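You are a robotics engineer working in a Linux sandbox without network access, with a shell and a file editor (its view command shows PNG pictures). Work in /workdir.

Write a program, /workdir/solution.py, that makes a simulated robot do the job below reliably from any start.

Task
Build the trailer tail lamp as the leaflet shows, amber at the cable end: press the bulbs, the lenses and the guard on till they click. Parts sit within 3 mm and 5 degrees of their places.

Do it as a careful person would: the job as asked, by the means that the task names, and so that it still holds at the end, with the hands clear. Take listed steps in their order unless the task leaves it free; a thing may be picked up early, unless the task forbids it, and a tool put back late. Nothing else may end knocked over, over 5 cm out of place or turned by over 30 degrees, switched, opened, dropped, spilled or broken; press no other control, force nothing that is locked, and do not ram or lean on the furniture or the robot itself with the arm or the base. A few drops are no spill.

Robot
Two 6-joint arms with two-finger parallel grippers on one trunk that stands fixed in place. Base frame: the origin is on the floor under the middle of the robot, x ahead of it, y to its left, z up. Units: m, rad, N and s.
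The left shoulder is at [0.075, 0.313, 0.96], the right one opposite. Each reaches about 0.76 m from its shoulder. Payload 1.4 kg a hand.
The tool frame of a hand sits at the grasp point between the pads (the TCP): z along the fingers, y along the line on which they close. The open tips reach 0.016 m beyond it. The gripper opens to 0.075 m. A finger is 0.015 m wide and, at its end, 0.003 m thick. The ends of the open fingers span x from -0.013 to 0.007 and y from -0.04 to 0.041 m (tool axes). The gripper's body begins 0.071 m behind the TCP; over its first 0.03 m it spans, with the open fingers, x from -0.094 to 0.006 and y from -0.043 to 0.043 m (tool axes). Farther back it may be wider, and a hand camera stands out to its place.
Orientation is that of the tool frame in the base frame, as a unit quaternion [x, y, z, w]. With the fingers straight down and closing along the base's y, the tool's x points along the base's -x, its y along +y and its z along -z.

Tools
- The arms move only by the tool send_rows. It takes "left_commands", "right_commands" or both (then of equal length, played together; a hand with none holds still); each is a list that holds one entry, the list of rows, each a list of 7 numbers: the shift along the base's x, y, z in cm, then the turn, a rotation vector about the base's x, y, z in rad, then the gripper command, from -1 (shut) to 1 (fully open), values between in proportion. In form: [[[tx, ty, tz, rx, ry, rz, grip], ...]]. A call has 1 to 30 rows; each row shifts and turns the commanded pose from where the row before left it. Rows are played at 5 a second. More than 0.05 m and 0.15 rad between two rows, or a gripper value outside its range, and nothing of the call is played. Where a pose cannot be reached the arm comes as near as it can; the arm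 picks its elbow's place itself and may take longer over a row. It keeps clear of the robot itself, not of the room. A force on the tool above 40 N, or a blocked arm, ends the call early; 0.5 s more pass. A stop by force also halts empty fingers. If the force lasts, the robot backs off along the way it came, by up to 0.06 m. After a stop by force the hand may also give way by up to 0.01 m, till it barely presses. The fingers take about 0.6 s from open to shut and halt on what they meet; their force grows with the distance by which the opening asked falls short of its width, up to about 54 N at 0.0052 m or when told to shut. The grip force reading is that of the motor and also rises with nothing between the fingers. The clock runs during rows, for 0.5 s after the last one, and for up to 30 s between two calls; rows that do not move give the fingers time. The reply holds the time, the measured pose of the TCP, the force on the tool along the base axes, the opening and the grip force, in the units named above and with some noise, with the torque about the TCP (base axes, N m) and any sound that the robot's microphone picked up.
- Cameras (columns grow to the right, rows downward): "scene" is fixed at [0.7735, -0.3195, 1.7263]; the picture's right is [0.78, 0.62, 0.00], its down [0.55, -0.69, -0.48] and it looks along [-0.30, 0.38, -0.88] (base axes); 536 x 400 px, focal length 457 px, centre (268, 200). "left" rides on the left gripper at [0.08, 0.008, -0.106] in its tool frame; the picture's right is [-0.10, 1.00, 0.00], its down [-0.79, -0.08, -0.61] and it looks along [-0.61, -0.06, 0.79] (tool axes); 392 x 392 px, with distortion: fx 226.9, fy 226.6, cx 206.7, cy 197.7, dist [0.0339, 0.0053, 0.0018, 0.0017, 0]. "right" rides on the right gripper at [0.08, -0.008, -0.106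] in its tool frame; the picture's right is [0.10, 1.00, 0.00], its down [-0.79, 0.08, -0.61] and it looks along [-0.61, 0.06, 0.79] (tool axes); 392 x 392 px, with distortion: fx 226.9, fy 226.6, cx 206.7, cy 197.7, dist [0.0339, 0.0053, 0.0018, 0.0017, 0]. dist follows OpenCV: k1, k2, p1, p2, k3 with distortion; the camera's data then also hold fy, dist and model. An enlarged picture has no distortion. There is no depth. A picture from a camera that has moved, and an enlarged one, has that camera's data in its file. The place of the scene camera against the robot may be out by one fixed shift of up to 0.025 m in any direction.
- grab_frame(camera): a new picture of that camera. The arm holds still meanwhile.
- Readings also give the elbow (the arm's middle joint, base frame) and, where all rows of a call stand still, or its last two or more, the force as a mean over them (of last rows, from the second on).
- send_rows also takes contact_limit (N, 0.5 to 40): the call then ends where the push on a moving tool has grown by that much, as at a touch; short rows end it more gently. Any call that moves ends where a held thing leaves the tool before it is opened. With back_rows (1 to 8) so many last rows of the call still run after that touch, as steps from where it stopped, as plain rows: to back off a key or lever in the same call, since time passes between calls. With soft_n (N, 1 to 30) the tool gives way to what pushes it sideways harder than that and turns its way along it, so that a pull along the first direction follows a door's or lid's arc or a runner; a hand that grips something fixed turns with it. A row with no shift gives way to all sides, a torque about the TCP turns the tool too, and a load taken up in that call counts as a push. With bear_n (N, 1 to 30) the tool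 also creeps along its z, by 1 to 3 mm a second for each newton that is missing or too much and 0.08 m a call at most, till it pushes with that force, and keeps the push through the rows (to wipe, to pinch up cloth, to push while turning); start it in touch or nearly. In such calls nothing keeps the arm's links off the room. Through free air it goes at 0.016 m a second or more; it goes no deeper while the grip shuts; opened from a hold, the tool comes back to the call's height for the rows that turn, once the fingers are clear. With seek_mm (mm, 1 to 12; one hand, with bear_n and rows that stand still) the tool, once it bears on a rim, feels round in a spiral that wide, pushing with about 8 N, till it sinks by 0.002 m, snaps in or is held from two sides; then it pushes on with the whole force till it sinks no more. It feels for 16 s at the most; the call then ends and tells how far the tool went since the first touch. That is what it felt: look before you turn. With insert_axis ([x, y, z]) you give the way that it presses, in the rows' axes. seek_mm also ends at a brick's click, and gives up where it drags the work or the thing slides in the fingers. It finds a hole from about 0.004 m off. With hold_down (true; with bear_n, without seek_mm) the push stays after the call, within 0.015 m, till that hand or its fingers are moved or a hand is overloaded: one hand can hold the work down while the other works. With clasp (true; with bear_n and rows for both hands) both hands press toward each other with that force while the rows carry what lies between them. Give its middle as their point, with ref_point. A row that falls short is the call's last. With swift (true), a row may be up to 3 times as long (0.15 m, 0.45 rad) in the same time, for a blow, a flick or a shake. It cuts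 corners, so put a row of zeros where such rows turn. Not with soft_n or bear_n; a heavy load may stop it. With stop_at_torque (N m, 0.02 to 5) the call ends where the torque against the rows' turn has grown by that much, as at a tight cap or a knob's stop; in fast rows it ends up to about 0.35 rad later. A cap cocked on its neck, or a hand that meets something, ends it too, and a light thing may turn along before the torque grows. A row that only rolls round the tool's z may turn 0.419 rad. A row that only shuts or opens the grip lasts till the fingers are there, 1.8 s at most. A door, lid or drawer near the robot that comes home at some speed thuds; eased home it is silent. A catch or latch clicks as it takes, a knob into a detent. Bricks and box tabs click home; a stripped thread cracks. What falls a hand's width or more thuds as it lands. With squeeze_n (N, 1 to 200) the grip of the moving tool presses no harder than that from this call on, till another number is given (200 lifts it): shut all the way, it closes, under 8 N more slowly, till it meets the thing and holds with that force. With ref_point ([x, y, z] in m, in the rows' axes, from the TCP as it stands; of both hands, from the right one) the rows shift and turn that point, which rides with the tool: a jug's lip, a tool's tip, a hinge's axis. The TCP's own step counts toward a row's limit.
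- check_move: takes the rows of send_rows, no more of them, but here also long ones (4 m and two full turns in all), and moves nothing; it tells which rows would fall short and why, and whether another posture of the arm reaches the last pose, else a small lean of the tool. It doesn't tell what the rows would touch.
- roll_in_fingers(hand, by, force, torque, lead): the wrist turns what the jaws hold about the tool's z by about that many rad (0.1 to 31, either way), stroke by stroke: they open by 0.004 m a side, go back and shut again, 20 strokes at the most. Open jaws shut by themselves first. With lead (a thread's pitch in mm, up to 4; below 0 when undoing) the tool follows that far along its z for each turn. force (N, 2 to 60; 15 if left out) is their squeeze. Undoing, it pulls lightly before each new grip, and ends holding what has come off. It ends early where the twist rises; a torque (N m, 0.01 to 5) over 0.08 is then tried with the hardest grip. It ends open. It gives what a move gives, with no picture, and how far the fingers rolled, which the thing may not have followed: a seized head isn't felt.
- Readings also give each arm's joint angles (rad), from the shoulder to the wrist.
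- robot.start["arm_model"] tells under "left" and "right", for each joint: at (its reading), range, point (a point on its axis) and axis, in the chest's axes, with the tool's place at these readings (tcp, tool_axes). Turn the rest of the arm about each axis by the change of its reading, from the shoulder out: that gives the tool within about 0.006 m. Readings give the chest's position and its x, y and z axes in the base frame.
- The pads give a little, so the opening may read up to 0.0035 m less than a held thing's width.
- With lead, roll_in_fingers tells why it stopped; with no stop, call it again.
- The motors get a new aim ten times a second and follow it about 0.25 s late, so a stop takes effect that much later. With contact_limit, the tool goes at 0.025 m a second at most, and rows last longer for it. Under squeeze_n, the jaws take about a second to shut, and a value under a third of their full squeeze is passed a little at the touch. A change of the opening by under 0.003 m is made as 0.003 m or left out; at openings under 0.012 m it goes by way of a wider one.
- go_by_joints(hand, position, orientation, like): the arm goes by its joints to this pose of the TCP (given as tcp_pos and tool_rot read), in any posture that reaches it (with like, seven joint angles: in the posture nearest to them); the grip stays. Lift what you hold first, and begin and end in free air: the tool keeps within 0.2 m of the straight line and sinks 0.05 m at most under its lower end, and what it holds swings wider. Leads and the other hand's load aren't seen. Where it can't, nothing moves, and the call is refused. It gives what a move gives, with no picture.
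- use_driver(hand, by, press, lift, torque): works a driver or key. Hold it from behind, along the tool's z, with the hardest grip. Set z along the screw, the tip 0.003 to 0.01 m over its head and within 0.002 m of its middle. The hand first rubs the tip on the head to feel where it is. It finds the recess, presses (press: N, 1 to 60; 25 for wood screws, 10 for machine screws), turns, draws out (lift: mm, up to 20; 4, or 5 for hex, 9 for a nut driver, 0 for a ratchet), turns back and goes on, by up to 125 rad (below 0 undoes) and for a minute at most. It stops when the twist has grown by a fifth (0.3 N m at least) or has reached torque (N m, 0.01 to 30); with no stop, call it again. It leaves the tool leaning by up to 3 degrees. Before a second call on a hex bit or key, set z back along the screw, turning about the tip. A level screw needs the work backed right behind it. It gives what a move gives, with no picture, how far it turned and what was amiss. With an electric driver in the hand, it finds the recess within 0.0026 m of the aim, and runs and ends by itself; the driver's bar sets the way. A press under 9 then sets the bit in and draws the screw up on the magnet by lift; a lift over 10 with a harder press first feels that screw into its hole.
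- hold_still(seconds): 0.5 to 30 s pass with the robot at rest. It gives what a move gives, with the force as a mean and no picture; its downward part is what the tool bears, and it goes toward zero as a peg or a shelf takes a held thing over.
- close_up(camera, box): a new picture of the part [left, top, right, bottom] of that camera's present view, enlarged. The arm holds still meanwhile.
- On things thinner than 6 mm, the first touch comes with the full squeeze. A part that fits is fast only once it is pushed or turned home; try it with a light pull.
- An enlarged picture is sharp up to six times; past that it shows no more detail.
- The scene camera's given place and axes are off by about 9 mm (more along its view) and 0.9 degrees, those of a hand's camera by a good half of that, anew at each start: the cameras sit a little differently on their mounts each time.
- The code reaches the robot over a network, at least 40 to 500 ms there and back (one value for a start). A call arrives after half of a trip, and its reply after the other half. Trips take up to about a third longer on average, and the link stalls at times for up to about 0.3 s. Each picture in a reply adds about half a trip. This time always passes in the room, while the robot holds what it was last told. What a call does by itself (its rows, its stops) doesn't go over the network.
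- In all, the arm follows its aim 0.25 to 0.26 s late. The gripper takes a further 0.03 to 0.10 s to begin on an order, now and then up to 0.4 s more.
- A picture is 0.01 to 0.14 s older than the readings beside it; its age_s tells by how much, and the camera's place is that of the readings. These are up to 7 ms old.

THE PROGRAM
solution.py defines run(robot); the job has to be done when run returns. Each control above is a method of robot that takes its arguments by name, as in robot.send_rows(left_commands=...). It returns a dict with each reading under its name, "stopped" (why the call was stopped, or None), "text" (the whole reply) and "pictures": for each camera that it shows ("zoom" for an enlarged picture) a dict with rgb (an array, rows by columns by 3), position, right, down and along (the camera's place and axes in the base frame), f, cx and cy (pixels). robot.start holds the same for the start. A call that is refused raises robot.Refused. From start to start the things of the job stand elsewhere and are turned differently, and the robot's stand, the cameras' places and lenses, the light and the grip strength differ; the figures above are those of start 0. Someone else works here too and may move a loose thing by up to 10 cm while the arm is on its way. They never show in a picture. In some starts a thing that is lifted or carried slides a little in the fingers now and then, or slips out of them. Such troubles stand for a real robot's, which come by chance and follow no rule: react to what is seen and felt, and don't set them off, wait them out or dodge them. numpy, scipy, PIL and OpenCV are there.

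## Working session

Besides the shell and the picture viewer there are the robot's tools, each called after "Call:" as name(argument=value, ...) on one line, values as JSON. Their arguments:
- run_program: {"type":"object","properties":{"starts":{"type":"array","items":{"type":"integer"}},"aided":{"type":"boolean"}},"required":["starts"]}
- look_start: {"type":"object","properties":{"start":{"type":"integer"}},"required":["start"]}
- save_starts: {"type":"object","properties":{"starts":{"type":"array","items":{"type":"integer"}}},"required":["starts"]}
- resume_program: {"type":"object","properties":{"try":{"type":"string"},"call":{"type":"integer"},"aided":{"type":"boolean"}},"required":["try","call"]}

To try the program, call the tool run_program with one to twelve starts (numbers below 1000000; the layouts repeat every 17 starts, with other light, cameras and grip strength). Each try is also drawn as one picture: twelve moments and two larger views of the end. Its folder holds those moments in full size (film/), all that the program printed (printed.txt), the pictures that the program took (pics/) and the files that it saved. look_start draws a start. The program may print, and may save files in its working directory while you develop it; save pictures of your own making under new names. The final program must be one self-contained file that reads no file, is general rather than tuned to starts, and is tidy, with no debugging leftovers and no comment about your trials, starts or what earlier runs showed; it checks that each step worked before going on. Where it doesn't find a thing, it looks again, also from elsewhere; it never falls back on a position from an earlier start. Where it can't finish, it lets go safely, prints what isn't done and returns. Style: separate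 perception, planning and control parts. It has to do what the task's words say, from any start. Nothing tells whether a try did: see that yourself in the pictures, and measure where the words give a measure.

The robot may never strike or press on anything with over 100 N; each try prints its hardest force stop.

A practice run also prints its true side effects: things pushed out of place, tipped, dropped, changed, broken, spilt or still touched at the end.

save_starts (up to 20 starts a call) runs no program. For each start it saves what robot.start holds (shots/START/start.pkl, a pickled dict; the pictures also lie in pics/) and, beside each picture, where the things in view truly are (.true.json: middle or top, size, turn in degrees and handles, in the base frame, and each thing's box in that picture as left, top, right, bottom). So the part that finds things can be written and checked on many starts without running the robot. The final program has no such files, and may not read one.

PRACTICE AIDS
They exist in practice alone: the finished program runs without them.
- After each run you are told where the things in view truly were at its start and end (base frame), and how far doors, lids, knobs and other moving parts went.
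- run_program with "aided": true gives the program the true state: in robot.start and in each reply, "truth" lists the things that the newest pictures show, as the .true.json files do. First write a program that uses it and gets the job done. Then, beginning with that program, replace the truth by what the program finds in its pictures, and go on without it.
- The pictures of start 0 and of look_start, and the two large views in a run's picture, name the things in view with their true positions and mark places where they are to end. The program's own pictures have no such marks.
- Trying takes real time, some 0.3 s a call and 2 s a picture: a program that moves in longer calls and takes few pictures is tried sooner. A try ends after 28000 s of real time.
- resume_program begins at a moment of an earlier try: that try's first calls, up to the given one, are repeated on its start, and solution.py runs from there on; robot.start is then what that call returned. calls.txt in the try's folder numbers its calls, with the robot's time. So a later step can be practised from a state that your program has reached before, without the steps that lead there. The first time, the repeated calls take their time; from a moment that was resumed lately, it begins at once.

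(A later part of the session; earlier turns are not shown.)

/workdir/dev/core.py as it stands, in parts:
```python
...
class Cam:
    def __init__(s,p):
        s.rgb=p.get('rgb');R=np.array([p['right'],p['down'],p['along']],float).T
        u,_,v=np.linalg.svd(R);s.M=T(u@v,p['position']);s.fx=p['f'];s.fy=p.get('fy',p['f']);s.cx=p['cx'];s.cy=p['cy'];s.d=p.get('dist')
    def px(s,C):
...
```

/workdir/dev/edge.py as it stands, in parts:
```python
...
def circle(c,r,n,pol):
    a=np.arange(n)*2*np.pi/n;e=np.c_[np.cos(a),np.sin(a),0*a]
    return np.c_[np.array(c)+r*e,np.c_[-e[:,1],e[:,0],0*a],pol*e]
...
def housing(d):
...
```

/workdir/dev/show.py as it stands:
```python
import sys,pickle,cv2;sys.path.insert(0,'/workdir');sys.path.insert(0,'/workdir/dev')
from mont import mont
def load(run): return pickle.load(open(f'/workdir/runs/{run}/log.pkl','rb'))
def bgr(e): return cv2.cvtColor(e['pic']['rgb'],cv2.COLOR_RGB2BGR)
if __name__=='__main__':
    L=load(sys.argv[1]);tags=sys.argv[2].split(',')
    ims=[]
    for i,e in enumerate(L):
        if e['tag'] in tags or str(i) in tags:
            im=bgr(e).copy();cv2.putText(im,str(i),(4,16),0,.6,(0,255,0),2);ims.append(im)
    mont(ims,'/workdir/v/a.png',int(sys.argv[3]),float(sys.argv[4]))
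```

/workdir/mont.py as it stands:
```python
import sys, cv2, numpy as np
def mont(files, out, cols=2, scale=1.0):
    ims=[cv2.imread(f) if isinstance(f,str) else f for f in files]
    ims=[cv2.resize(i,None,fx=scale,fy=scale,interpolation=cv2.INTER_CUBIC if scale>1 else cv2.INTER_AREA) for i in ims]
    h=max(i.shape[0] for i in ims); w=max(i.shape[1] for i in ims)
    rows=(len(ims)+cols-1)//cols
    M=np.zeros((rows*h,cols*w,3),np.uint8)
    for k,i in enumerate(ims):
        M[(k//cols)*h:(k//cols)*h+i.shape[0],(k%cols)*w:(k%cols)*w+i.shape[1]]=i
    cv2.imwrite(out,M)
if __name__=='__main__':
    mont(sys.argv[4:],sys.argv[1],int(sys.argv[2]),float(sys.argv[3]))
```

```bash
mkdir -p /workdir/src; cd /workdir/src; cat > p0_head.py <<'EOF'
"""Builds the trailer tail lamp: reflectors, bulbs, lenses and the stone guard.

The file has five parts: geometry, kinematics, perception, planning and control, followed by the job.
Poses are 4 x 4 matrices. The world frame is the base frame, pinned to the bench by the lamp housing.
"""
import itertools
from dataclasses import dataclass, field

import cv2
import numpy as np
from scipy import ndimage
from scipy.optimize import least_squares
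from scipy.spatial import ConvexHull
from scipy.spatial.transform import Rotation

EOF
cat > p1_geometry.py <<'EOF'

# ======================================================================================================
# Geometry
# ======================================================================================================

UP = np.array([0.0, 0.0, 1.0])
BENCH_Z = 0.74


def rot_x(a):
    c, s = np.cos(a), np.sin(a)
    return np.array([[1, 0, 0], [0, c, -s], [0, s, c]])


def rot_y(a):
    c, s = np.cos(a), np.sin(a)
    return np.array([[c, 0, s], [0, 1, 0], [-s, 0, c]])


def rot_z(a):
    c, s = np.cos(a), np.sin(a)
    return np.array([[c, -s, 0], [s, c, 0], [0, 0, 1]])


def rot_exp(vector):
    return cv2.Rodrigues(np.array(vector, float))[0]


def rot_log(matrix):
    return Rotation.from_matrix(matrix).as_rotvec()


def pose(rot=None, at=(0, 0, 0)):
    m = np.eye(4)
    m[:3, 3] = at
    if rot is not None:
        m[:3, :3] = rot
    return m


def inverse(m):
    return pose(m[:3, :3].T, -m[:3, :3].T @ m[:3, 3])


def apply(m, points):
    return np.asarray(points, float) @ m[:3, :3].T + m[:3, 3]


def shifted(m, by):
    return pose(m[:3, :3], m[:3, 3] + by)


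def twist(x):
    """The pose with shift x[:3] and rotation vector x[3:6]."""
    return pose(rot_exp(x[3:6]), x[:3])


def untwist(m):
    return np.r_[m[:3, 3], rot_log(m[:3, :3])]


def blend(a, b, t):
    turn = rot_log(b[:3, :3] @ a[:3, :3].T)
    return pose(rot_exp(turn * t) @ a[:3, :3], a[:3, 3] + t * (b[:3, 3] - a[:3, 3]))


def unit(v):
    return v / (np.linalg.norm(v, axis=-1, keepdims=True) + 1e-12)


def turn_between(a, b):
    """The shortest rotation that takes direction a to direction b."""
    axis = np.cross(unit(a), unit(b))
    return rot_exp(unit(axis) * np.arctan2(np.linalg.norm(axis), unit(a) @ unit(b)))


def heading(v):
    return np.arctan2(v[1], v[0])


def lean(m):
    """The angle between a pose's z and the vertical."""
    return np.arccos(np.clip(m[2, 2], -1, 1))


def on_bench(x, y, yaw=0.0):
    return pose(rot_z(yaw), (x, y, BENCH_Z))


def flat_distance(a, b):
    return np.hypot(a[0] - b[0], a[1] - b[1])


class Solid:
    """A convex body, given by points whose hull it is."""

    def __init__(self, points, planes=None):
        self.points = np.asarray(points, float)
        self.planes = np.unique(np.round(ConvexHull(points).equations, 7), axis=0) if planes is None else planes
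        self.low, self.high = self.points.min(0), self.points.max(0)

    @classmethod
    def box(cls, xs, ys, zs):
        return cls(list(itertools.product(xs, ys, zs)))

    @classmethod
    def turned(cls, profile, x=0.0):
        """A body of revolution about the vertical through (x, 0), from its (radius, height) pairs."""
        angles = np.arange(16) * np.pi / 8
        return cls([(x + r * np.cos(a), r * np.sin(a), z) for r, z in profile for a in angles])

    def placed(self, m):
        normals = self.planes[:, :3] @ m[:3, :3].T
        return Solid(apply(m, self.points), np.c_[normals, self.planes[:, 3] - normals @ m[:3, 3]])

    def distance(self, points):
        """A lower bound of each point's distance; below zero inside."""
        return (points @ self.planes[:, :3].T + self.planes[:, 3]).max(-1)

    def hides(self, points, eye):
        """Which points the body hides from the eye."""
        length = np.linalg.norm(eye - points, axis=1)
        slope = (eye - points) @ self.planes[:, :3].T / length[:, None]
        slope[np.abs(slope) < 1e-9] = 1e-9
        t = -(points @ self.planes[:, :3].T + self.planes[:, 3]) / slope
        enter, leave = np.where(slope < 0, t, -9).max(1), np.where(slope > 0, t, 9).min(1)
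        return (leave > np.maximum(enter, 0) + 0.0015) & (enter < length)

EOF
cat > p2_kinematics.py <<'EOF'

# ======================================================================================================
# Kinematics: the arm as it is read, and the arm as the pictures show it to be
# ======================================================================================================

SIDES = ("left", "right")
ARM_FOOT = {"left": np.array([0.06, 0.3, 0.96]), "right": np.array([0.06, -0.3, 0.96])}
SHOULDER, UPPER_ARM, FOREARM, WRIST, ELBOW_BEND = 0.02, 0.264, 0.25224, 0.074, 0.2402
TOOL = np.array([0.044, 0.0, 0.1663])
# Joints: azimuth, shoulder, elbow, wrist pitch, wrist yaw, roll.
JOINT_LOW = np.array([-2.5, -1.536, ELBOW_BEND, -1.536, -1.536, -2.059])
JOINT_HIGH = np.array([2.5, 2.059, 3.054, 1.536, 1.536, 2.059])
BACKLASH = np.array([0.0029, 0.001, 0.0002, 0.0005, 0.0013, 0.0009])


def hand_rot(azimuth, tilt):
    """The fingers lean by tilt towards azimuth and close across it; the camera looks that way too."""
    return rot_z(azimuth) @ rot_y(np.pi - tilt)


def skeleton(side, q):
    """A point on each joint's axis, the axes, and the pose of the TCP."""
    plane = rot_z(q[0])
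    pitch = np.array([q[1], q[1] + q[2] - ELBOW_BEND, q[1] + q[2] + q[3]])
    links = np.c_[np.sin(pitch), np.zeros(3), np.cos(pitch)] * [[UPPER_ARM], [FOREARM], [WRIST]]
    steps = np.r_[[[0, 0, 0], [SHOULDER, 0, 0]], links, [[0, 0, 0]]]
    points = ARM_FOOT[side] + np.cumsum(steps, 0) @ plane.T
    wrist = plane @ rot_y(pitch[2])
    hand = wrist @ rot_x(q[4]) @ rot_z(q[5])
    axes = np.array([UP, plane[:, 1], plane[:, 1], plane[:, 1], wrist[:, 0], hand[:, 2]])
    return points, axes, pose(hand, points[5] + hand @ TOOL)


def forward(side, q):
    return skeleton(side, q)[2]


def backward(side, m):
    """The joint angles for a pose of the TCP, or None if it is too far."""
    w = m[:3, 3] - m[:3, :3] @ TOOL - ARM_FOOT[side]
    azimuth = heading(w)
    r = rot_z(-azimuth) @ m[:3, :3]
    pitch = np.arctan2(r[0, 2], r[2, 2]) % (2 * np.pi)
    x, z = np.hypot(w[0], w[1]) - SHOULDER - WRIST * np.sin(pitch), w[2] - WRIST * np.cos(pitch)
    c = (x * x + z * z - UPPER_ARM ** 2 - FOREARM ** 2) / (2 * UPPER_ARM * FOREARM)
    if abs(c) > 1:
        return None
    bend = np.arccos(c)
    shoulder = np.arctan2(x, z) - np.arctan2(FOREARM * np.sin(bend), UPPER_ARM + FOREARM * np.cos(bend))
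    elbow = bend + ELBOW_BEND
    return np.array([azimuth, shoulder, elbow, pitch - shoulder - elbow,
                     -np.arcsin(np.clip(r[1, 2], -1, 1)), np.arctan2(r[1, 0], r[1, 1])])


def joint_room(q):
    """How far the joints are from their nearest end."""
    return -1.0 if q is None else min((q - JOINT_LOW).min(), (JOINT_HIGH - q).min())


def weight_levers(q):
    """The arm's weight about the shoulder, the elbow and the wrist, in units of its greatest value."""
    upper, fore, hand = np.sin([q[1], q[1] + q[2] - ELBOW_BEND, q[1] + q[2] + q[3]])
    return np.array([0.5 * upper + 0.4 * fore + 0.1 * hand, 0.75 * fore + 0.25 * hand, hand])


class ArmModel:
    """Maps joint readings to true poses; it learns from pictures of the housing."""

    # Expected sizes of: joint zeros (6), sag (3), the foot's pose (6), the camera's mount (6).
    SPREAD = np.r_[0.004, 0.015, 0.015, 0.05, 0.015, 0.06, [0.008] * 3,
                   [0.03] * 3, 0.012, 0.015, 0.03, [0.004] * 3, [0.006] * 3]

    def __init__(self, side, mount):
        self.side, self.given_mount = side, mount
        self.sightings = []
        self.adopt(np.zeros(len(self.SPREAD)))

    def adopt(self, x):
        self.x = x
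        self.foot = pose(at=ARM_FOOT[self.side]) @ twist(x[9:15]) @ pose(at=-ARM_FOOT[self.side])
        self.mount = self.given_mount @ twist(x[15:21])

    def offsets(self, q):
        return self.x[:6] + np.r_[0, self.x[6:9] * weight_levers(q), 0, 0]

    def tcp(self, q):
        return self.foot @ forward(self.side, q + self.offsets(q))

    def camera(self, q):
        return self.tcp(q) @ self.mount

    def joints(self, m):
        """The readings at which the TCP truly has this pose, or None."""
        q = backward(self.side, inverse(self.foot) @ m)
        return None if q is None else q - self.offsets(q - self.x[:6])

    def learn(self, q, housing, seen, covariance):
        """Takes in that at readings q the housing had the pose seen in the camera's frame."""
        tcp = apply(inverse(self.camera(q) @ seen), self.tcp(q)[:3, 3])
        lever = np.eye(6)
        lever[:3, 3:] = np.cross(np.eye(3), tcp)
        unmodelled = lever @ np.diag([0.0005] * 3 + [0.002] * 3) ** 2 @ lever.T
        self.sightings.append((q, housing, seen, np.linalg.cholesky(np.linalg.inv(covariance + unmodelled)).T))
        self.adopt(least_squares(self.misfit, self.x, x_scale=self.SPREAD, max_nfev=8).x)

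    def misfit(self, x):
        self.adopt(x)
        errors = [w @ untwist(inverse(self.camera(q) @ seen) @ housing) for q, housing, seen, w in self.sightings]
        errors = [e / (1 + e @ e / 40) ** 0.25 for e in errors]
        return np.concatenate(errors + [x / self.SPREAD])

EOF
cat > p3a_camera.py <<'EOF'

# ======================================================================================================
# Perception, 1: pictures, and fitting the outline of a shape to them
# ======================================================================================================


def given_pose(picture):
    u, _, v = np.linalg.svd(np.array([picture["right"], picture["down"], picture["along"]], float).T)
    return pose(u @ v, picture["position"])


class View:
    """An undistorted picture, with its camera's pose and the bodies of the hand that stand in it."""

    def __init__(self, picture, arm=None, q=None, blinds=()):
        self.given, self.arm, self.q, self.blinds = given_pose(picture), arm, q, blinds
        self.f = picture["f"]
        self.centre = np.array([picture["cx"], picture["cy"]]) - 0.5
        self.rgb = np.ascontiguousarray(picture["rgb"], np.uint8)
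        self.size = np.array(self.rgb.shape[1::-1])
        if picture.get("dist") is not None:
            lens = np.array([[self.f, 0, self.centre[0]], [0, picture["fy"], self.centre[1]], [0, 0, 1]])
            ideal = np.array([[self.f, 0, self.centre[0]], [0, self.f, self.centre[1]], [0, 0, 1]])
            maps = cv2.initUndistortRectifyMap(lens, np.array(picture["dist"], float), None, ideal,
                                               tuple(map(int, self.size)), cv2.CV_32FC1)
            self.rgb = cv2.remap(self.rgb, *maps, cv2.INTER_CUBIC, borderMode=cv2.BORDER_REPLICATE)
        self.tone = np.sqrt(self.rgb.astype(np.float32) / 255)
        self.maps = {"grey": self.tone.mean(2), "colour": self.tone}
        self.locate(self.given if arm is None else arm.camera(q))

    def locate(self, camera):
        self.pose, self.from_world, self.eye = camera, inverse(camera), camera[:3, 3]

    def project(self, points):
        c = apply(self.from_world, points)
        return self.f * c[..., :2] / np.maximum(c[..., 2:], 1e-3) + self.centre

    def rays(self, pixels):
        flat = (np.asarray(pixels, float) - self.centre) / self.f
        return unit(np.concatenate([flat, np.ones_like(flat[..., :1])], -1)) @ self.pose[:3, :3].T

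    def at_height(self, pixels, z):
        rays = self.rays(pixels)
        return self.eye + rays * (z - self.eye[2]) / np.minimum(rays[..., 2:], -1e-3)

    def scale(self, point):
        """Pixels per metre at a point."""
        return self.f / max(apply(self.from_world, point)[2], 0.02)

    def shows(self, points, solids=(), border=3):
        pixels, local = self.project(points), apply(self.from_world, points)
        seen = ((pixels > border) & (pixels < self.size - 1 - border)).all(1) & (local[:, 2] > 0.02)
        for solid in self.blinds:
            seen[seen] = ~solid.hides(local[seen], np.zeros(3))
        for solid in solids:
            seen[seen] = ~solid.hides(points[seen], self.eye)
        return seen

    def sample(self, name, pixels):
        pixels = pixels.astype(np.float32)
        return cv2.remap(self.maps[name], pixels[..., 0], pixels[..., 1], cv2.INTER_LINEAR,
                         borderMode=cv2.BORDER_REPLICATE)


# An outline is an array with one row per point: its place, its tangent, and the way to its brighter side
# (zero if either side may be the brighter).

def ring(radius, z, count, outward=0, x=0.0):
    a = np.arange(count) * 2 * np.pi / count
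    out = np.c_[np.cos(a), np.sin(a), np.zeros(count)]
    return np.c_[out * radius + (x, 0, z), np.cross(UP, out), out * outward]


def line(a, b, count, bright=(0, 0, 0)):
    a, b = np.array(a, float), np.array(b, float)
    t = 0.05 + 0.9 * (np.arange(count)[:, None] + 0.5) / count
    return np.c_[a + t * (b - a), np.tile(unit(b - a), (count, 1)), np.tile(bright, (count, 1))]


def oblong(xs, ys, z, counts, outward=0):
    return np.concatenate(
        [line((xs[0], y, z), (xs[1], y, z), counts[0], (0, s * outward, 0)) for y, s in zip(ys, (-1, 1))]
        + [line((x, ys[0], z), (x, ys[1], z), counts[1], (s * outward, 0, 0)) for x, s in zip(xs, (-1, 1))])


def find_edges(view, name, pixels, normals, signs, reach):
    """For each pixel, the offset along its normal of the best edge within reach, and that edge's slope."""
    step = max(0.5, reach / 16)
    s = np.arange(-reach - 4 * step, reach + 4.01 * step, step)
    along = pixels[:, None] + s[None, :, None] * normals[:, None]
    across = max(1.5, 2 * step) * normals[:, None, ::-1] * (1, -1)
    profile = sum(view.sample(name, along + k * across) for k in (-1, 0, 1)) / 3
    slope = ndimage.gaussian_filter1d(profile, 1.4, axis=1, order=1) / step
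    if slope.ndim == 3:
        slope = np.linalg.norm(slope, axis=2)
    else:
        slope = np.where(signs[:, None] == 0, np.abs(slope), slope * signs[:, None])
    inner = slope[:, 1:-1]
    merit = np.maximum(inner, 0) ** 0.7 * np.exp(-0.5 * (s[1:-1] / (0.6 * reach + 0.5)) ** 2)
    merit[(inner < slope[:, :-2]) | (inner <= slope[:, 2:])] = 0
    rows, best = np.arange(len(pixels)), merit.argmax(1) + 1
    a, b, c = slope[rows, best - 1], slope[rows, best], slope[rows, best + 1]
    offset = s[best] + step * np.clip(0.5 * (a - c) / np.minimum(a - 2 * b + c, -1e-9), -1, 1)
    return offset, np.where(merit.max(1) > 0, b * 2 * step, 0)


def outline_in(view, outline, m, solids):
    """The visible points of an outline at pose m: their rows, pixels, normals and bright sides."""
    outline = outline[view.shows(apply(m, outline[:, :3]), solids)]
    pixels = view.project(apply(m, outline[:, :3]))
    tangents = unit(view.project(apply(m, outline[:, :3] + 1e-4 * outline[:, 3:6])) - pixels)
    normals = tangents[:, ::-1] * (-1, 1)
    bright = view.project(apply(m, outline[:, :3] + 1e-4 * outline[:, 6:9])) - pixels
    return outline, pixels, normals, np.sign(np.round((bright * normals).sum(1), 9))


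@dataclass
class Fit:
    pose: np.ndarray
    covariance: np.ndarray
    support: float      # the share of the visible outline that lies on edges of the picture
    count: int          # the number of such points


def fit_outline(views, shape, start, spread, reaches, solids=(), prior=None):
    """Moves a shape from start till its outline lies on the pictures' edges.

    spread: how far the pose may be from prior, as three shifts and three turns in the shape's own axes.
    reaches: how far to look for edges in each round, in metres at the shape.
    """
    m, prior, stiffness = start, start if prior is None else prior, np.diag(1 / np.square(spread))
    information, support, count = stiffness, 0.0, 0
    for reach in reaches:
        matches = []
        for view in views:
            for name, outline in shape.outlines(apply(inverse(m), view.eye)):
                rows, pixels, normals, signs = outline_in(view, outline, m, solids)
                if len(rows):
                    width = max(1.5, reach * view.scale(apply(m, rows[:, :3].mean(0))))
                    offsets, slopes = find_edges(view, name, pixels, normals, signs, width)
                    matches.append((view, rows[:, :3], pixels + offsets[:, None] * normals, normals, signs,
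                                    np.clip(slopes / shape.contrast, 0, 1), width))
        if not matches:
            return Fit(m, np.linalg.inv(stiffness), 0.0, 0)
        for _ in range(4):
            information, pull = stiffness.copy(), stiffness @ untwist(inverse(prior) @ m)
            good = []
            for view, points, targets, normals, signs, weights, width in matches:
                error, jacobian = edge_errors(view, m, points, targets, normals)
                error -= 0.25 * signs   # bright areas bloom a little
                noise = max(0.35, 0.2 * width)
                weight = weights ** 2 / (1 + (error / noise) ** 2) / noise ** 2 / 4
                information += jacobian.T @ (jacobian * weight[:, None])
                pull += jacobian.T @ (weight * error)
                good.append((np.abs(error) < max(0.8, 0.35 * width)) & (weights > 0.4))
            m = m @ twist(-np.linalg.solve(information, pull))
        support, count = np.concatenate(good).mean(), int(np.concatenate(good).sum())
    return Fit(m, np.linalg.inv(information), support, count)


def edge_errors(view, m, points, targets, normals):
    """The distances in pixels of a shape's points from their edges, and how they change with its pose."""
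    local = view.from_world @ m
    c = apply(local, points)
    flat = c[:, :2] / c[:, 2:]
    error = ((view.f * flat + view.centre - targets) * normals).sum(1)
    gradient = (view.f / c[:, 2:] * np.c_[normals, -(flat * normals).sum(1)]) @ local[:3, :3]
    return error, np.c_[gradient, np.cross(points, gradient)]


def slide_outline(view, shape, m, reach, solids=()):
    """Slides a shape's outline across the picture by up to reach (m); gives the best pose and its merit."""
    name, outline = shape.outlines(apply(inverse(m), view.eye))[0]
    rows, pixels, normals, signs = outline_in(view, outline, m, solids)
    if len(rows) < 12:
        return m, 0.0
    centre = apply(m, rows[:, :3].mean(0))
    shrink = min(1.0, 700 / view.scale(centre))
    span = int(reach * view.scale(centre) * shrink) + 1
    image = cv2.GaussianBlur(cv2.resize(view.maps[name], None, fx=shrink, fy=shrink, interpolation=cv2.INTER_AREA),
                             (0, 0), 0.8)
    gx, gy = (np.pad(np.tanh(g / (3 * shape.contrast)), span + 1) for g in np.gradient(image)[::-1])
    merit = 0
    for (u, v), normal, sign in zip(np.round((pixels + 0.5) * shrink + 0.5).astype(int), normals, signs):
        window = np.s_[v:v + 2 * span + 1, u:u + 2 * span + 1]
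        slope = normal[0] * gx[window] + normal[1] * gy[window]
        merit = merit + (sign * slope if sign else 0.5 * np.abs(slope))
    shift = (np.array(np.unravel_index(merit.argmax(), merit.shape))[::-1] - span) / shrink
    turn = turn_between(centre - view.eye, view.rays(view.project(centre) + shift))
    return pose(at=view.eye) @ pose(turn) @ pose(at=-view.eye) @ m, merit.max() / len(rows)

EOF
cat > p3b_shapes.py <<'EOF'

# ======================================================================================================
# Perception, 2: the shapes of the parts and of the hand
# ======================================================================================================


class Housing:
    """Its origin is on the bench under the plate's middle; x runs away from the cable."""
    WELLS = (-0.102, -0.034, 0.034, 0.102)
    FLOOR, SOCKET_TOP, RIM = 0.020, 0.032, 0.034
    contrast = 0.03
    solids = ([Solid.box((-0.16, 0.16), (-0.047, 0.047), (0, 0.0195)),
               Solid.box((-0.2, -0.16), (-0.008, 0.008), (0, 0.018))]
              + [Solid.turned([(0.0322, 0), (0.0322, 0.0335)], x) for x in WELLS]
              + [Solid.box((s * 0.1384, s * 0.1536), (-0.027, 0.027), (0, 0.0315)) for s in (-1, 1)])

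    def outlines(self, eye):
        labels = [oblong((x - 0.022, x + 0.022), (-0.043, -0.034), 0.0201, (10, 4), -1) for x in self.WELLS]
        slots = [oblong((x - 0.0076, x + 0.0076), (-0.0268, 0.0268), 0.032, (2, 8), -1) for x in (-0.146, 0.146)]
        plate = oblong((-0.16, 0.16), (-0.047, 0.047), 0.016, (40, 10), 1)
        towards = unit(eye - plate[:, :3])
        side_on = (towards * plate[:, 6:9]).sum(1)
        plate[side_on > 0, 2] = 0.003
        plate = plate[(side_on > -0.9 * towards[:, 2]) & (side_on < 0)]
        top = oblong((-0.156, 0.156), (-0.043, 0.043), self.FLOOR, (30, 8), 1)
        towards = unit(eye - top[:, :3])
        top = top[(towards * top[:, 6:9]).sum(1) < -1.1 * towards[:, 2]]
        low = np.concatenate(labels + slots + [plate, top])
        for solid in self.solids[2:]:
            low = low[~solid.hides(low[:, :3], eye)]
        sockets = [np.r_[ring(0.011, self.SOCKET_TOP, 24, -1, x), ring(0.0078, 0.0313, 16, 1, x)] for x in self.WELLS]
        rims = np.concatenate([np.r_[ring(0.0322, self.RIM, 32, -1, x), ring(0.0287, self.RIM, 32, 1, x)]
                               for x in self.WELLS])
        return [("grey", np.concatenate([low, rims] + sockets))]


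def hand_solids(width, margin=0.0):
    """The two fingers and the gripper's body, in the tool frame."""
    solids = [Solid.box((-0.094, 0.008 + margin), (-0.05 - width / 2, 0.05 + width / 2), (-0.12, -0.068))]
    for side in (-1, 1):
        sections = ((0.016 + margin, (-0.006 - margin, 0.004 + margin), 0.003),
                    (-0.07, (-0.075, 0.006 + margin), 0.03))
        solids.append(Solid([(x, side * (width / 2 + y), z)
                             for z, xs, thick in sections for x in xs for y in (-margin, thick + margin)]))
    return solids

EOF
cat > p5a_arm.py <<'EOF'

# ======================================================================================================
# Control, 1: one arm
# ======================================================================================================

FULL_OPENING = 0.075


class Setback(Exception):
    """A step did not work; it may be tried again."""


class Arm:
    """Moves one arm to true poses, closing the loop on its readings, and takes its pictures."""

    def __init__(self, robot, side):
        self.robot, self.side = robot, side
        self.play, self.q, self.grip, self.sounds = np.zeros(6), None, 1.0, ""
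        self.read(robot.start)
        self.command = forward(side, self.q)
        self.model = ArmModel(side, inverse(self.command) @ given_pose(robot.start["pictures"][side]))

    def read(self, reply):
        """Takes in a reply's readings; the joint angles are refined by the finer reading of the TCP."""
        azimuth, shoulder, _, elbow, pitch, yaw, roll = reply[self.side + "_joint angles"]
        mirror = -1 if self.side == "left" else 1
        q = np.array([mirror * azimuth, shoulder, elbow, pitch, -mirror * (np.pi / 2 - yaw), mirror * roll])
        points, axes, tcp = skeleton(self.side, q)
        jacobian = np.r_[np.cross(axes, tcp[:3, 3] - points).T / 0.0001, axes.T / 0.0008, np.eye(6) / 0.0007]
        turn = Rotation.from_quat(reply[self.side + "_tool_rot"]).as_matrix() @ tcp[:3, :3].T
        error = np.r_[(reply[self.side + "_tcp_pos"] - tcp[:3, 3]) / 0.0001, rot_log(turn) / 0.0008, np.zeros(6)]
        q += np.linalg.lstsq(jacobian, error, rcond=None)[0]
        if self.q is not None:
            self.take_up_play(q - self.q)
        self.q = q
        self.width = reply[self.side + "_width"]
        self.force = np.array(reply.get(self.side + "_mean force", reply[self.side + "_contact_force"]))
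        self.sounds += " ".join(row for row in reply["text"].splitlines() if "click" in row or "thud" in row)

    def take_up_play(self, change):
        self.play = np.clip(self.play - change, -BACKLASH, BACKLASH)

    @property
    def tcp(self):
        return self.model.tcp(self.q + self.play)

    def send(self, poses, **options):
        """Plays commanded poses (in the frame of the readings), one row each. False if it was stopped."""
        rows, last = [], self.command
        for m in poses:
            shift, turn = m[:3, 3] - last[:3, 3], rot_log(m[:3, :3] @ last[:3, :3].T)
            parts = int(max(np.linalg.norm(shift) / 0.045, np.linalg.norm(turn) / 0.14)) + 1
            for k in range(parts):
                row = [float(v) for v in (*shift * 100 / parts, *turn / parts, self.grip)]
                rows.append((row, blend(last, m, (k + 1) / parts)))
            last = m
        for first in range(0, len(rows), 30):
            batch = rows[first:first + 30]
            reply = self.robot.send_rows(**{self.side + "_commands": [[row for row, _ in batch]]}, **options)
            self.read(reply)
            self.command = forward(self.side, self.q) if reply["stopped"] else batch[-1][1]
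            if reply["stopped"]:
                return False
        return True

    def follow(self, waypoints, speed=1.0):
        """Goes through joint waypoints, easing in and out."""
        corners = np.array([self.q, *waypoints])
        lengths = np.r_[0, np.cumsum(np.abs(np.diff(corners, axis=0) * (1.6, 1.4, 1.2, 1, 1, 0.8)).max(1) + 1e-6)]
        count = int(lengths[-1] / (0.1 * speed)) + 2
        t = np.arange(1, count + 1) / count
        marks = lengths[-1] * (0.5 * t + 0.25 * (1 - np.cos(np.pi * t)))
        path = np.array([np.interp(marks, lengths, joint) for joint in corners.T]).T
        if not self.send([forward(self.side, q) for q in path]):
            raise Setback(f"the {self.side} arm was stopped on its way")

    def jaws(self, width, squeeze=200):
        self.grip = float(np.clip(2 * width / FULL_OPENING - 1, -1, 1))
        self.send([self.command], squeeze_n=squeeze)

    def view(self, centre=None, radius=None):
        """A picture from the hand's camera; an enlarged one if a centre and a radius (m) are given."""
        blinds = [s.placed(inverse(self.model.mount)) for s in hand_solids(self.width, 0.002)]
        if centre is None:
            picture = self.robot.grab_frame(camera=self.side)["pictures"][self.side]
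        else:
            whole = View(self.robot.start["pictures"][self.side], self.model, self.q + self.play)
            box = zoom_box(whole, centre, radius)
            picture = self.robot.close_up(camera=self.side, box=box)["pictures"]["zoom"]
        q = self.q
        return View(picture, self.model, q + self.play, blinds)


def zoom_box(whole, centre, radius):
    """The part of a whole picture that holds a ball about centre."""
    half = np.clip(radius * whole.scale(centre), whole.size[1] / 12, whole.size[1] / 2) * whole.size / whole.size[1]
    middle = np.clip(whole.project(centre), half, whole.size - half)
    return [int(round(v)) for v in (*middle - half, *middle + half)]

EOF
cat > /workdir/dev/lib.py <<'EOF'
import glob,pickle,sys,os,time
for _f in sorted(glob.glob('/workdir/src/p*.py')): exec(compile(open(_f).read(),_f,'exec'))
np.set_printoptions(precision=4,suppress=True,linewidth=170)
def thing(truth,name): return [t for t in truth if name in t['name']]
def true_housing(truth):
    h=thing(truth,'housing')[0];return on_bench(*h['centre'][:2],np.radians(h['yaw']))@pose(at=[.02,0,0])
def draw(view,shape,m,k=2,col=(0,255,0),im=None,solids=()):
    if im is None: im=cv2.resize((255*(view.rgb[...,::-1]/255.)**.8).astype(np.uint8),None,fx=k,fy=k,interpolation=cv2.INTER_CUBIC)
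    if shape is not None:
      for name,o in shape.outlines(apply(inverse(m),view.eye)):
        for u in outline_in(view,o,m,solids)[1]: cv2.circle(im,tuple(np.round(((u+.5)*k-.5)*16).astype(int)),14,col,-1,cv2.LINE_AA,4)
    return im
sys.path.insert(0,'/workdir')
from mont import mont
EOF
cd /workdir/dev; cat > t8.py <<'EOF'
from lib import *
from show import load
class FakeRobot: pass
for run in ('004_start0','004_start9','004_start1'):
  L=load(run);H=true_housing(L[0]['truth']);R=FakeRobot();R.start=pickle.load(open('/workdir/shots/%s/start.pkl'%run.split('start')[1],'rb'))
  for side in SIDES:
    a=Arm(R,side);out=[];zo=[]
    for e in L:
        if e['cam']!=side: continue
        e['last']['text']='';a.read(e['last'])
        dq=a.q-backward(side,e['meas'][side]); assert np.abs(dq).max()<.01,dq
        v=View(e['pic'],a.model,a.q+a.play,[s.placed(inverse(a.model.mount)) for s in hand_solids(.075,.002)])
        t=time.time();S=Housing()
        if e['tag']=='cal':
            m=max((slide_outline(v,S,pose(at=H[:3,3])@pose(rot_z(y))@pose(at=-H[:3,3])@H,.03) for y in ((0,.04,-.04,.08,-.08) if len(a.model.sightings)<2 else (0,))),key=lambda x:x[1])[0]
        else: m=last
        F=fit_outline([v],S,m,[.02]*3+[.08]*3,(.004,.003,.002,.001,.001) if e['tag']=='cal' else (.001,.0007,.0007))
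        d=untwist(inverse(H)@F.pose);tcp=a.tcp[:3,3]
        err=(apply(F.pose@inverse(H),tcp)-tcp)*1000
        if e['tag']=='cal':
            last_seen=v.from_world@F.pose
            if F.support>.5: a.model.learn(v.q,H,last_seen,F.covariance)
            last=a.model.camera(v.q)@last_seen
            out.append('%.2f:%.1f,%.1f'%(F.support,np.linalg.norm(err),np.degrees(np.linalg.norm(d[3:]))))
        else:
            p=apply(F.pose,[0,0,.03]);z=v.at_height(v.size/2,.77);zo.append(v.from_world[:3,:3]@(apply(F.pose@inverse(last),z)-z)*1000)
    if out: print(run,side,*out);print('  x',np.round(a.model.x*1000,1),'zoom-raw',np.median(zo,0),np.std(zo,0),'t',time.time()-t)
EOF
export OMP_NUM_THREADS=1; time python3 t8.py
```

```text
004_start0 left 0.79:6.0,3.8 0.74:9.6,1.0 0.83:1.2,0.7 0.84:0.4,0.7 0.81:2.1,0.4 0.85:0.9,0.1 0.82:1.0,0.1 0.79:3.1,0.6 0.84:2.7,0.6 0.83:1.1,0.1 0.82:0.5,0.1 0.73:1.5,0.2 0.82:0.8,0.3 0.83:0.3,0.1 0.90:0.6,0.2 0.83:0.7,0.1 0.74:0.3,0.3 0.89:0.4,0.1 0.85:1.8,0.3 0.87:1.7,0.3 0.76:1.2,0.2 0.73:0.6,0.1
  x [ -0.1  13.   -6.   54.1   1.2  42.3   7.5   0.4  13.2  11.5   3.   -6.   -5.4 -18.4  -8.4  -2.3   5.7   0.9 -10.5  -4.6  -2.2] zoom-raw [ 0.0174 -0.136   0.1949] [0.0631 0.1059 0.3468] t 0.2830197811126709
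004_start0 right 0.82:8.5,1.3 0.83:5.7,0.2 0.82:1.8,0.0 0.86:1.3,0.4 0.83:0.4,0.2 0.80:0.6,0.2 0.85:0.7,0.2 0.81:0.7,0.2 0.81:0.9,0.3 0.83:0.7,0.1 0.81:0.3,0.0 0.82:0.4,0.1 0.83:0.5,0.1 0.79:0.6,0.2 0.80:0.4,0.1 0.77:0.4,0.2 0.83:0.3,0.1 0.81:0.2,0.0 0.85:0.5,0.1 0.83:0.4,0.1 0.78:0.2,0.1 0.77:0.1,0.1
  x [ -0.1   8.3   2.   -4.3  -2.8  11.5   6.5   1.7   3.5  -3.5   0.8   2.2  -0.  -16.4  -6.7   7.3  -0.1  -6.9   1.2  -4.5  -5.8] zoom-raw [-0.0181 -0.0904  0.0236] [0.0392 0.0313 0.0666] t 0.23417997360229492
004_start9 left 0.84:8.7,2.3 0.79:4.3,0.7 0.79:3.3,0.6 0.82:1.0,0.2 0.82:3.5,0.4 0.85:2.2,0.3 0.76:0.6,0.3 0.82:0.6,0.4 0.81:1.6,0.3 0.84:0.4,0.4 0.79:0.6,0.2 0.87:0.3,0.1 0.79:0.6,0.1 0.78:0.9,0.5 0.85:0.6,0.2 0.87:0.3,0.1 0.88:0.8,0.3 0.80:0.5,0.3 0.81:1.0,0.5 0.84:0.4,0.2 0.82:0.5,0.3 0.85:0.6,0.1
  x [  0.1   1.9  -6.  -18.2  20.7 -18.8  10.9   0.9   7.7  -6.9   1.   -3.4   2.4 -16.7   7.3  -2.5   2.4  -7.4  -0.3   0.3   0.9] zoom-raw [-0.0735 -0.1571  0.1289] [0.1984 0.372  0.8047] t 0.2690856456756592
004_start9 right 0.81:3.9,0.7 0.81:1.3,0.5 0.81:2.0,0.1 0.86:1.2,0.2 0.72:1.1,0.3 0.86:0.3,0.2 0.91:1.2,0.3 0.77:0.6,0.2 0.87:0.4,0.2 0.85:0.9,0.2 0.88:0.9,0.1 0.82:0.9,0.1 0.83:0.8,0.2 0.81:0.5,0.2 0.89:0.4,0.2 0.80:0.5,0.4 0.81:0.4,0.2 0.87:0.3,0.3 0.88:1.2,0.1 0.81:0.3,0.2 0.80:1.1,0.2 0.78:0.3,0.1
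  x [  0.    8.4  -3.2  13.9  -4.1   9.    5.5  -0.7   5.3   1.9  -2.   -3.   -4.6 -15.2   0.8   0.    3.7  -2.5   1.4  -0.8  -0.5] zoom-raw [-0.092  -0.1044  0.1716] [0.0479 0.1108 0.1963] t 0.21915888786315918
004_start1 right 0.80:4.4,6.8 0.83:6.6,0.3 0.84:0.8,0.4 0.69:2.7,0.6 0.74:0.7,0.2 0.76:0.5,0.8 0.81:1.3,0.2 0.74:1.2,0.4 0.78:0.8,0.3 0.72:2.7,0.2 0.81:0.5,0.2 0.76:0.8,0.1 0.83:1.9,0.3 0.80:0.8,0.2 0.82:0.8,0.3 0.79:0.4,0.3 0.85:0.6,0.1 0.83:1.8,0.4 0.87:1.2,0.4 0.80:0.3,0.1 0.82:1.3,0.1 0.78:0.6,0.1
  x [  0.1  10.3   2.6  76.9   6.7  95.7   6.7   9.9   8.7  19.9  -5.   -3.5  -0.4 -19.6   5.4   0.2  -3.4  -4.8  -5.4   2.4   3. ] zoom-raw [ 0.0049 -0.0894  0.3885] [0.056  0.1007 0.212 ] t 0.34384727478027344
real	0m19.855s
user	0m19.572s
sys	0m0.312s
```

```bash
cd /workdir && ls -la . src dev runs | head -100 && wc -l src/*.py dev/*.py
```

```text
.:
total 44
drwxr-xr-x  9 agent agent 4096 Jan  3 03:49 .
drwxr-xr-x 22 root  root  4096 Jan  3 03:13 ..
drwxr-xr-x  3 agent agent 4096 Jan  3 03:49 dev
-rw-r--r--  1 agent agent  632 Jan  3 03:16 mont.py
drwxr-xr-x  2 agent agent 4096 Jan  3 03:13 pics
drwxr-xr-x  9 agent agent 4096 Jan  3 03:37 runs
drwxr-xr-x 19 agent agent 4096 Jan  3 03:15 shots
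-rw-r--r--  1 agent agent 2179 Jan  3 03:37 solution.py
drwxr-xr-x  2 agent agent 4096 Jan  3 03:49 src
drwxr-xr-x  3 agent agent 4096 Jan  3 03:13 start0
drwxr-xr-x  2 agent agent 4096 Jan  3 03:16 v

dev:
total 72
drwxr-xr-x 3 agent agent 4096 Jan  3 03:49 .
drwxr-xr-x 9 agent agent 4096 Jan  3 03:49 ..
drwxr-xr-x 2 agent agent 4096 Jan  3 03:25 __pycache__
-rw-r--r-- 1 agent agent 4953 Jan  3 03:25 core.py
-rw-r--r-- 1 agent agent 6185 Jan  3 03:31 edge.py
-rw-r--r-- 1 agent agent 1574 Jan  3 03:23 kin0.py
-rw-r--r-- 1 agent agent  867 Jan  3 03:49 lib.py
-rw-r--r-- 1 agent agent  576 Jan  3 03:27 show.py
-rw-r--r-- 1 agent agent  889 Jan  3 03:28 t1.py
-rw-r--r-- 1 agent agent 1294 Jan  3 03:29 t2.py
-rw-r--r-- 1 agent agent 1564 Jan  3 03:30 t3.py
-rw-r--r-- 1 agent agent 1532 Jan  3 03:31 t4.py
-rw-r--r-- 1 agent agent 2388 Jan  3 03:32 t5.py
-rw-r--r-- 1 agent agent  494 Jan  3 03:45 t6.py
-rw-r--r-- 1 agent agent 1913 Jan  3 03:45 t7.py
-rw-r--r-- 1 agent agent 1668 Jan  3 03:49 t8.py

runs:
total 36
drwxr-xr-x 9 agent agent 4096 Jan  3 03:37 .
drwxr-xr-x 9 agent agent 4096 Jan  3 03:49 ..
drwxr-xr-x 4 agent agent 4096 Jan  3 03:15 002_start0
drwxr-xr-x 4 agent agent 4096 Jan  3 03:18 003_start0
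drwxr-xr-x 4 agent agent 4096 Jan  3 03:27 004_start0
drwxr-xr-x 4 agent agent 4096 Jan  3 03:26 004_start1
drwxr-xr-x 4 agent agent 4096 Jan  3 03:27 004_start9
drwxr-xr-x 4 agent agent 4096 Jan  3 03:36 005_start9
drwxr-xr-x 4 agent agent 4096 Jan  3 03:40 006_start9

src:
total 48
drwxr-xr-x 2 agent agent 4096 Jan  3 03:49 .
drwxr-xr-x 9 agent agent 4096 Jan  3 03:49 ..
-rw-r--r-- 1 agent agent  528 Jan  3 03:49 p0_head.py
-rw-r--r-- 1 agent agent 3652 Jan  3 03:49 p1_geometry.py
-rw-r--r-- 1 agent agent 5034 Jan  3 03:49 p2_kinematics.py
-rw-r--r-- 1 agent agent 9986 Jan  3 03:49 p3a_camera.py
-rw-r--r-- 1 agent agent 2599 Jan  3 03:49 p3b_shapes.py
-rw-r--r-- 1 agent agent 5038 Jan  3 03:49 p5a_arm.py
   15 src/p0_head.py
  128 src/p1_geometry.py
  111 src/p2_kinematics.py
  191 src/p3a_camera.py
   46 src/p3b_shapes.py
   99 src/p5a_arm.py
   85 dev/core.py
   94 dev/edge.py
   26 dev/kin0.py
   14 dev/lib.py
   11 dev/show.py
   20 dev/t1.py
   24 dev/t2.py
   25 dev/t3.py
   25 dev/t4.py
   39 dev/t5.py
   10 dev/t6.py
   32 dev/t7.py
   27 dev/t8.py
 1022 total
```

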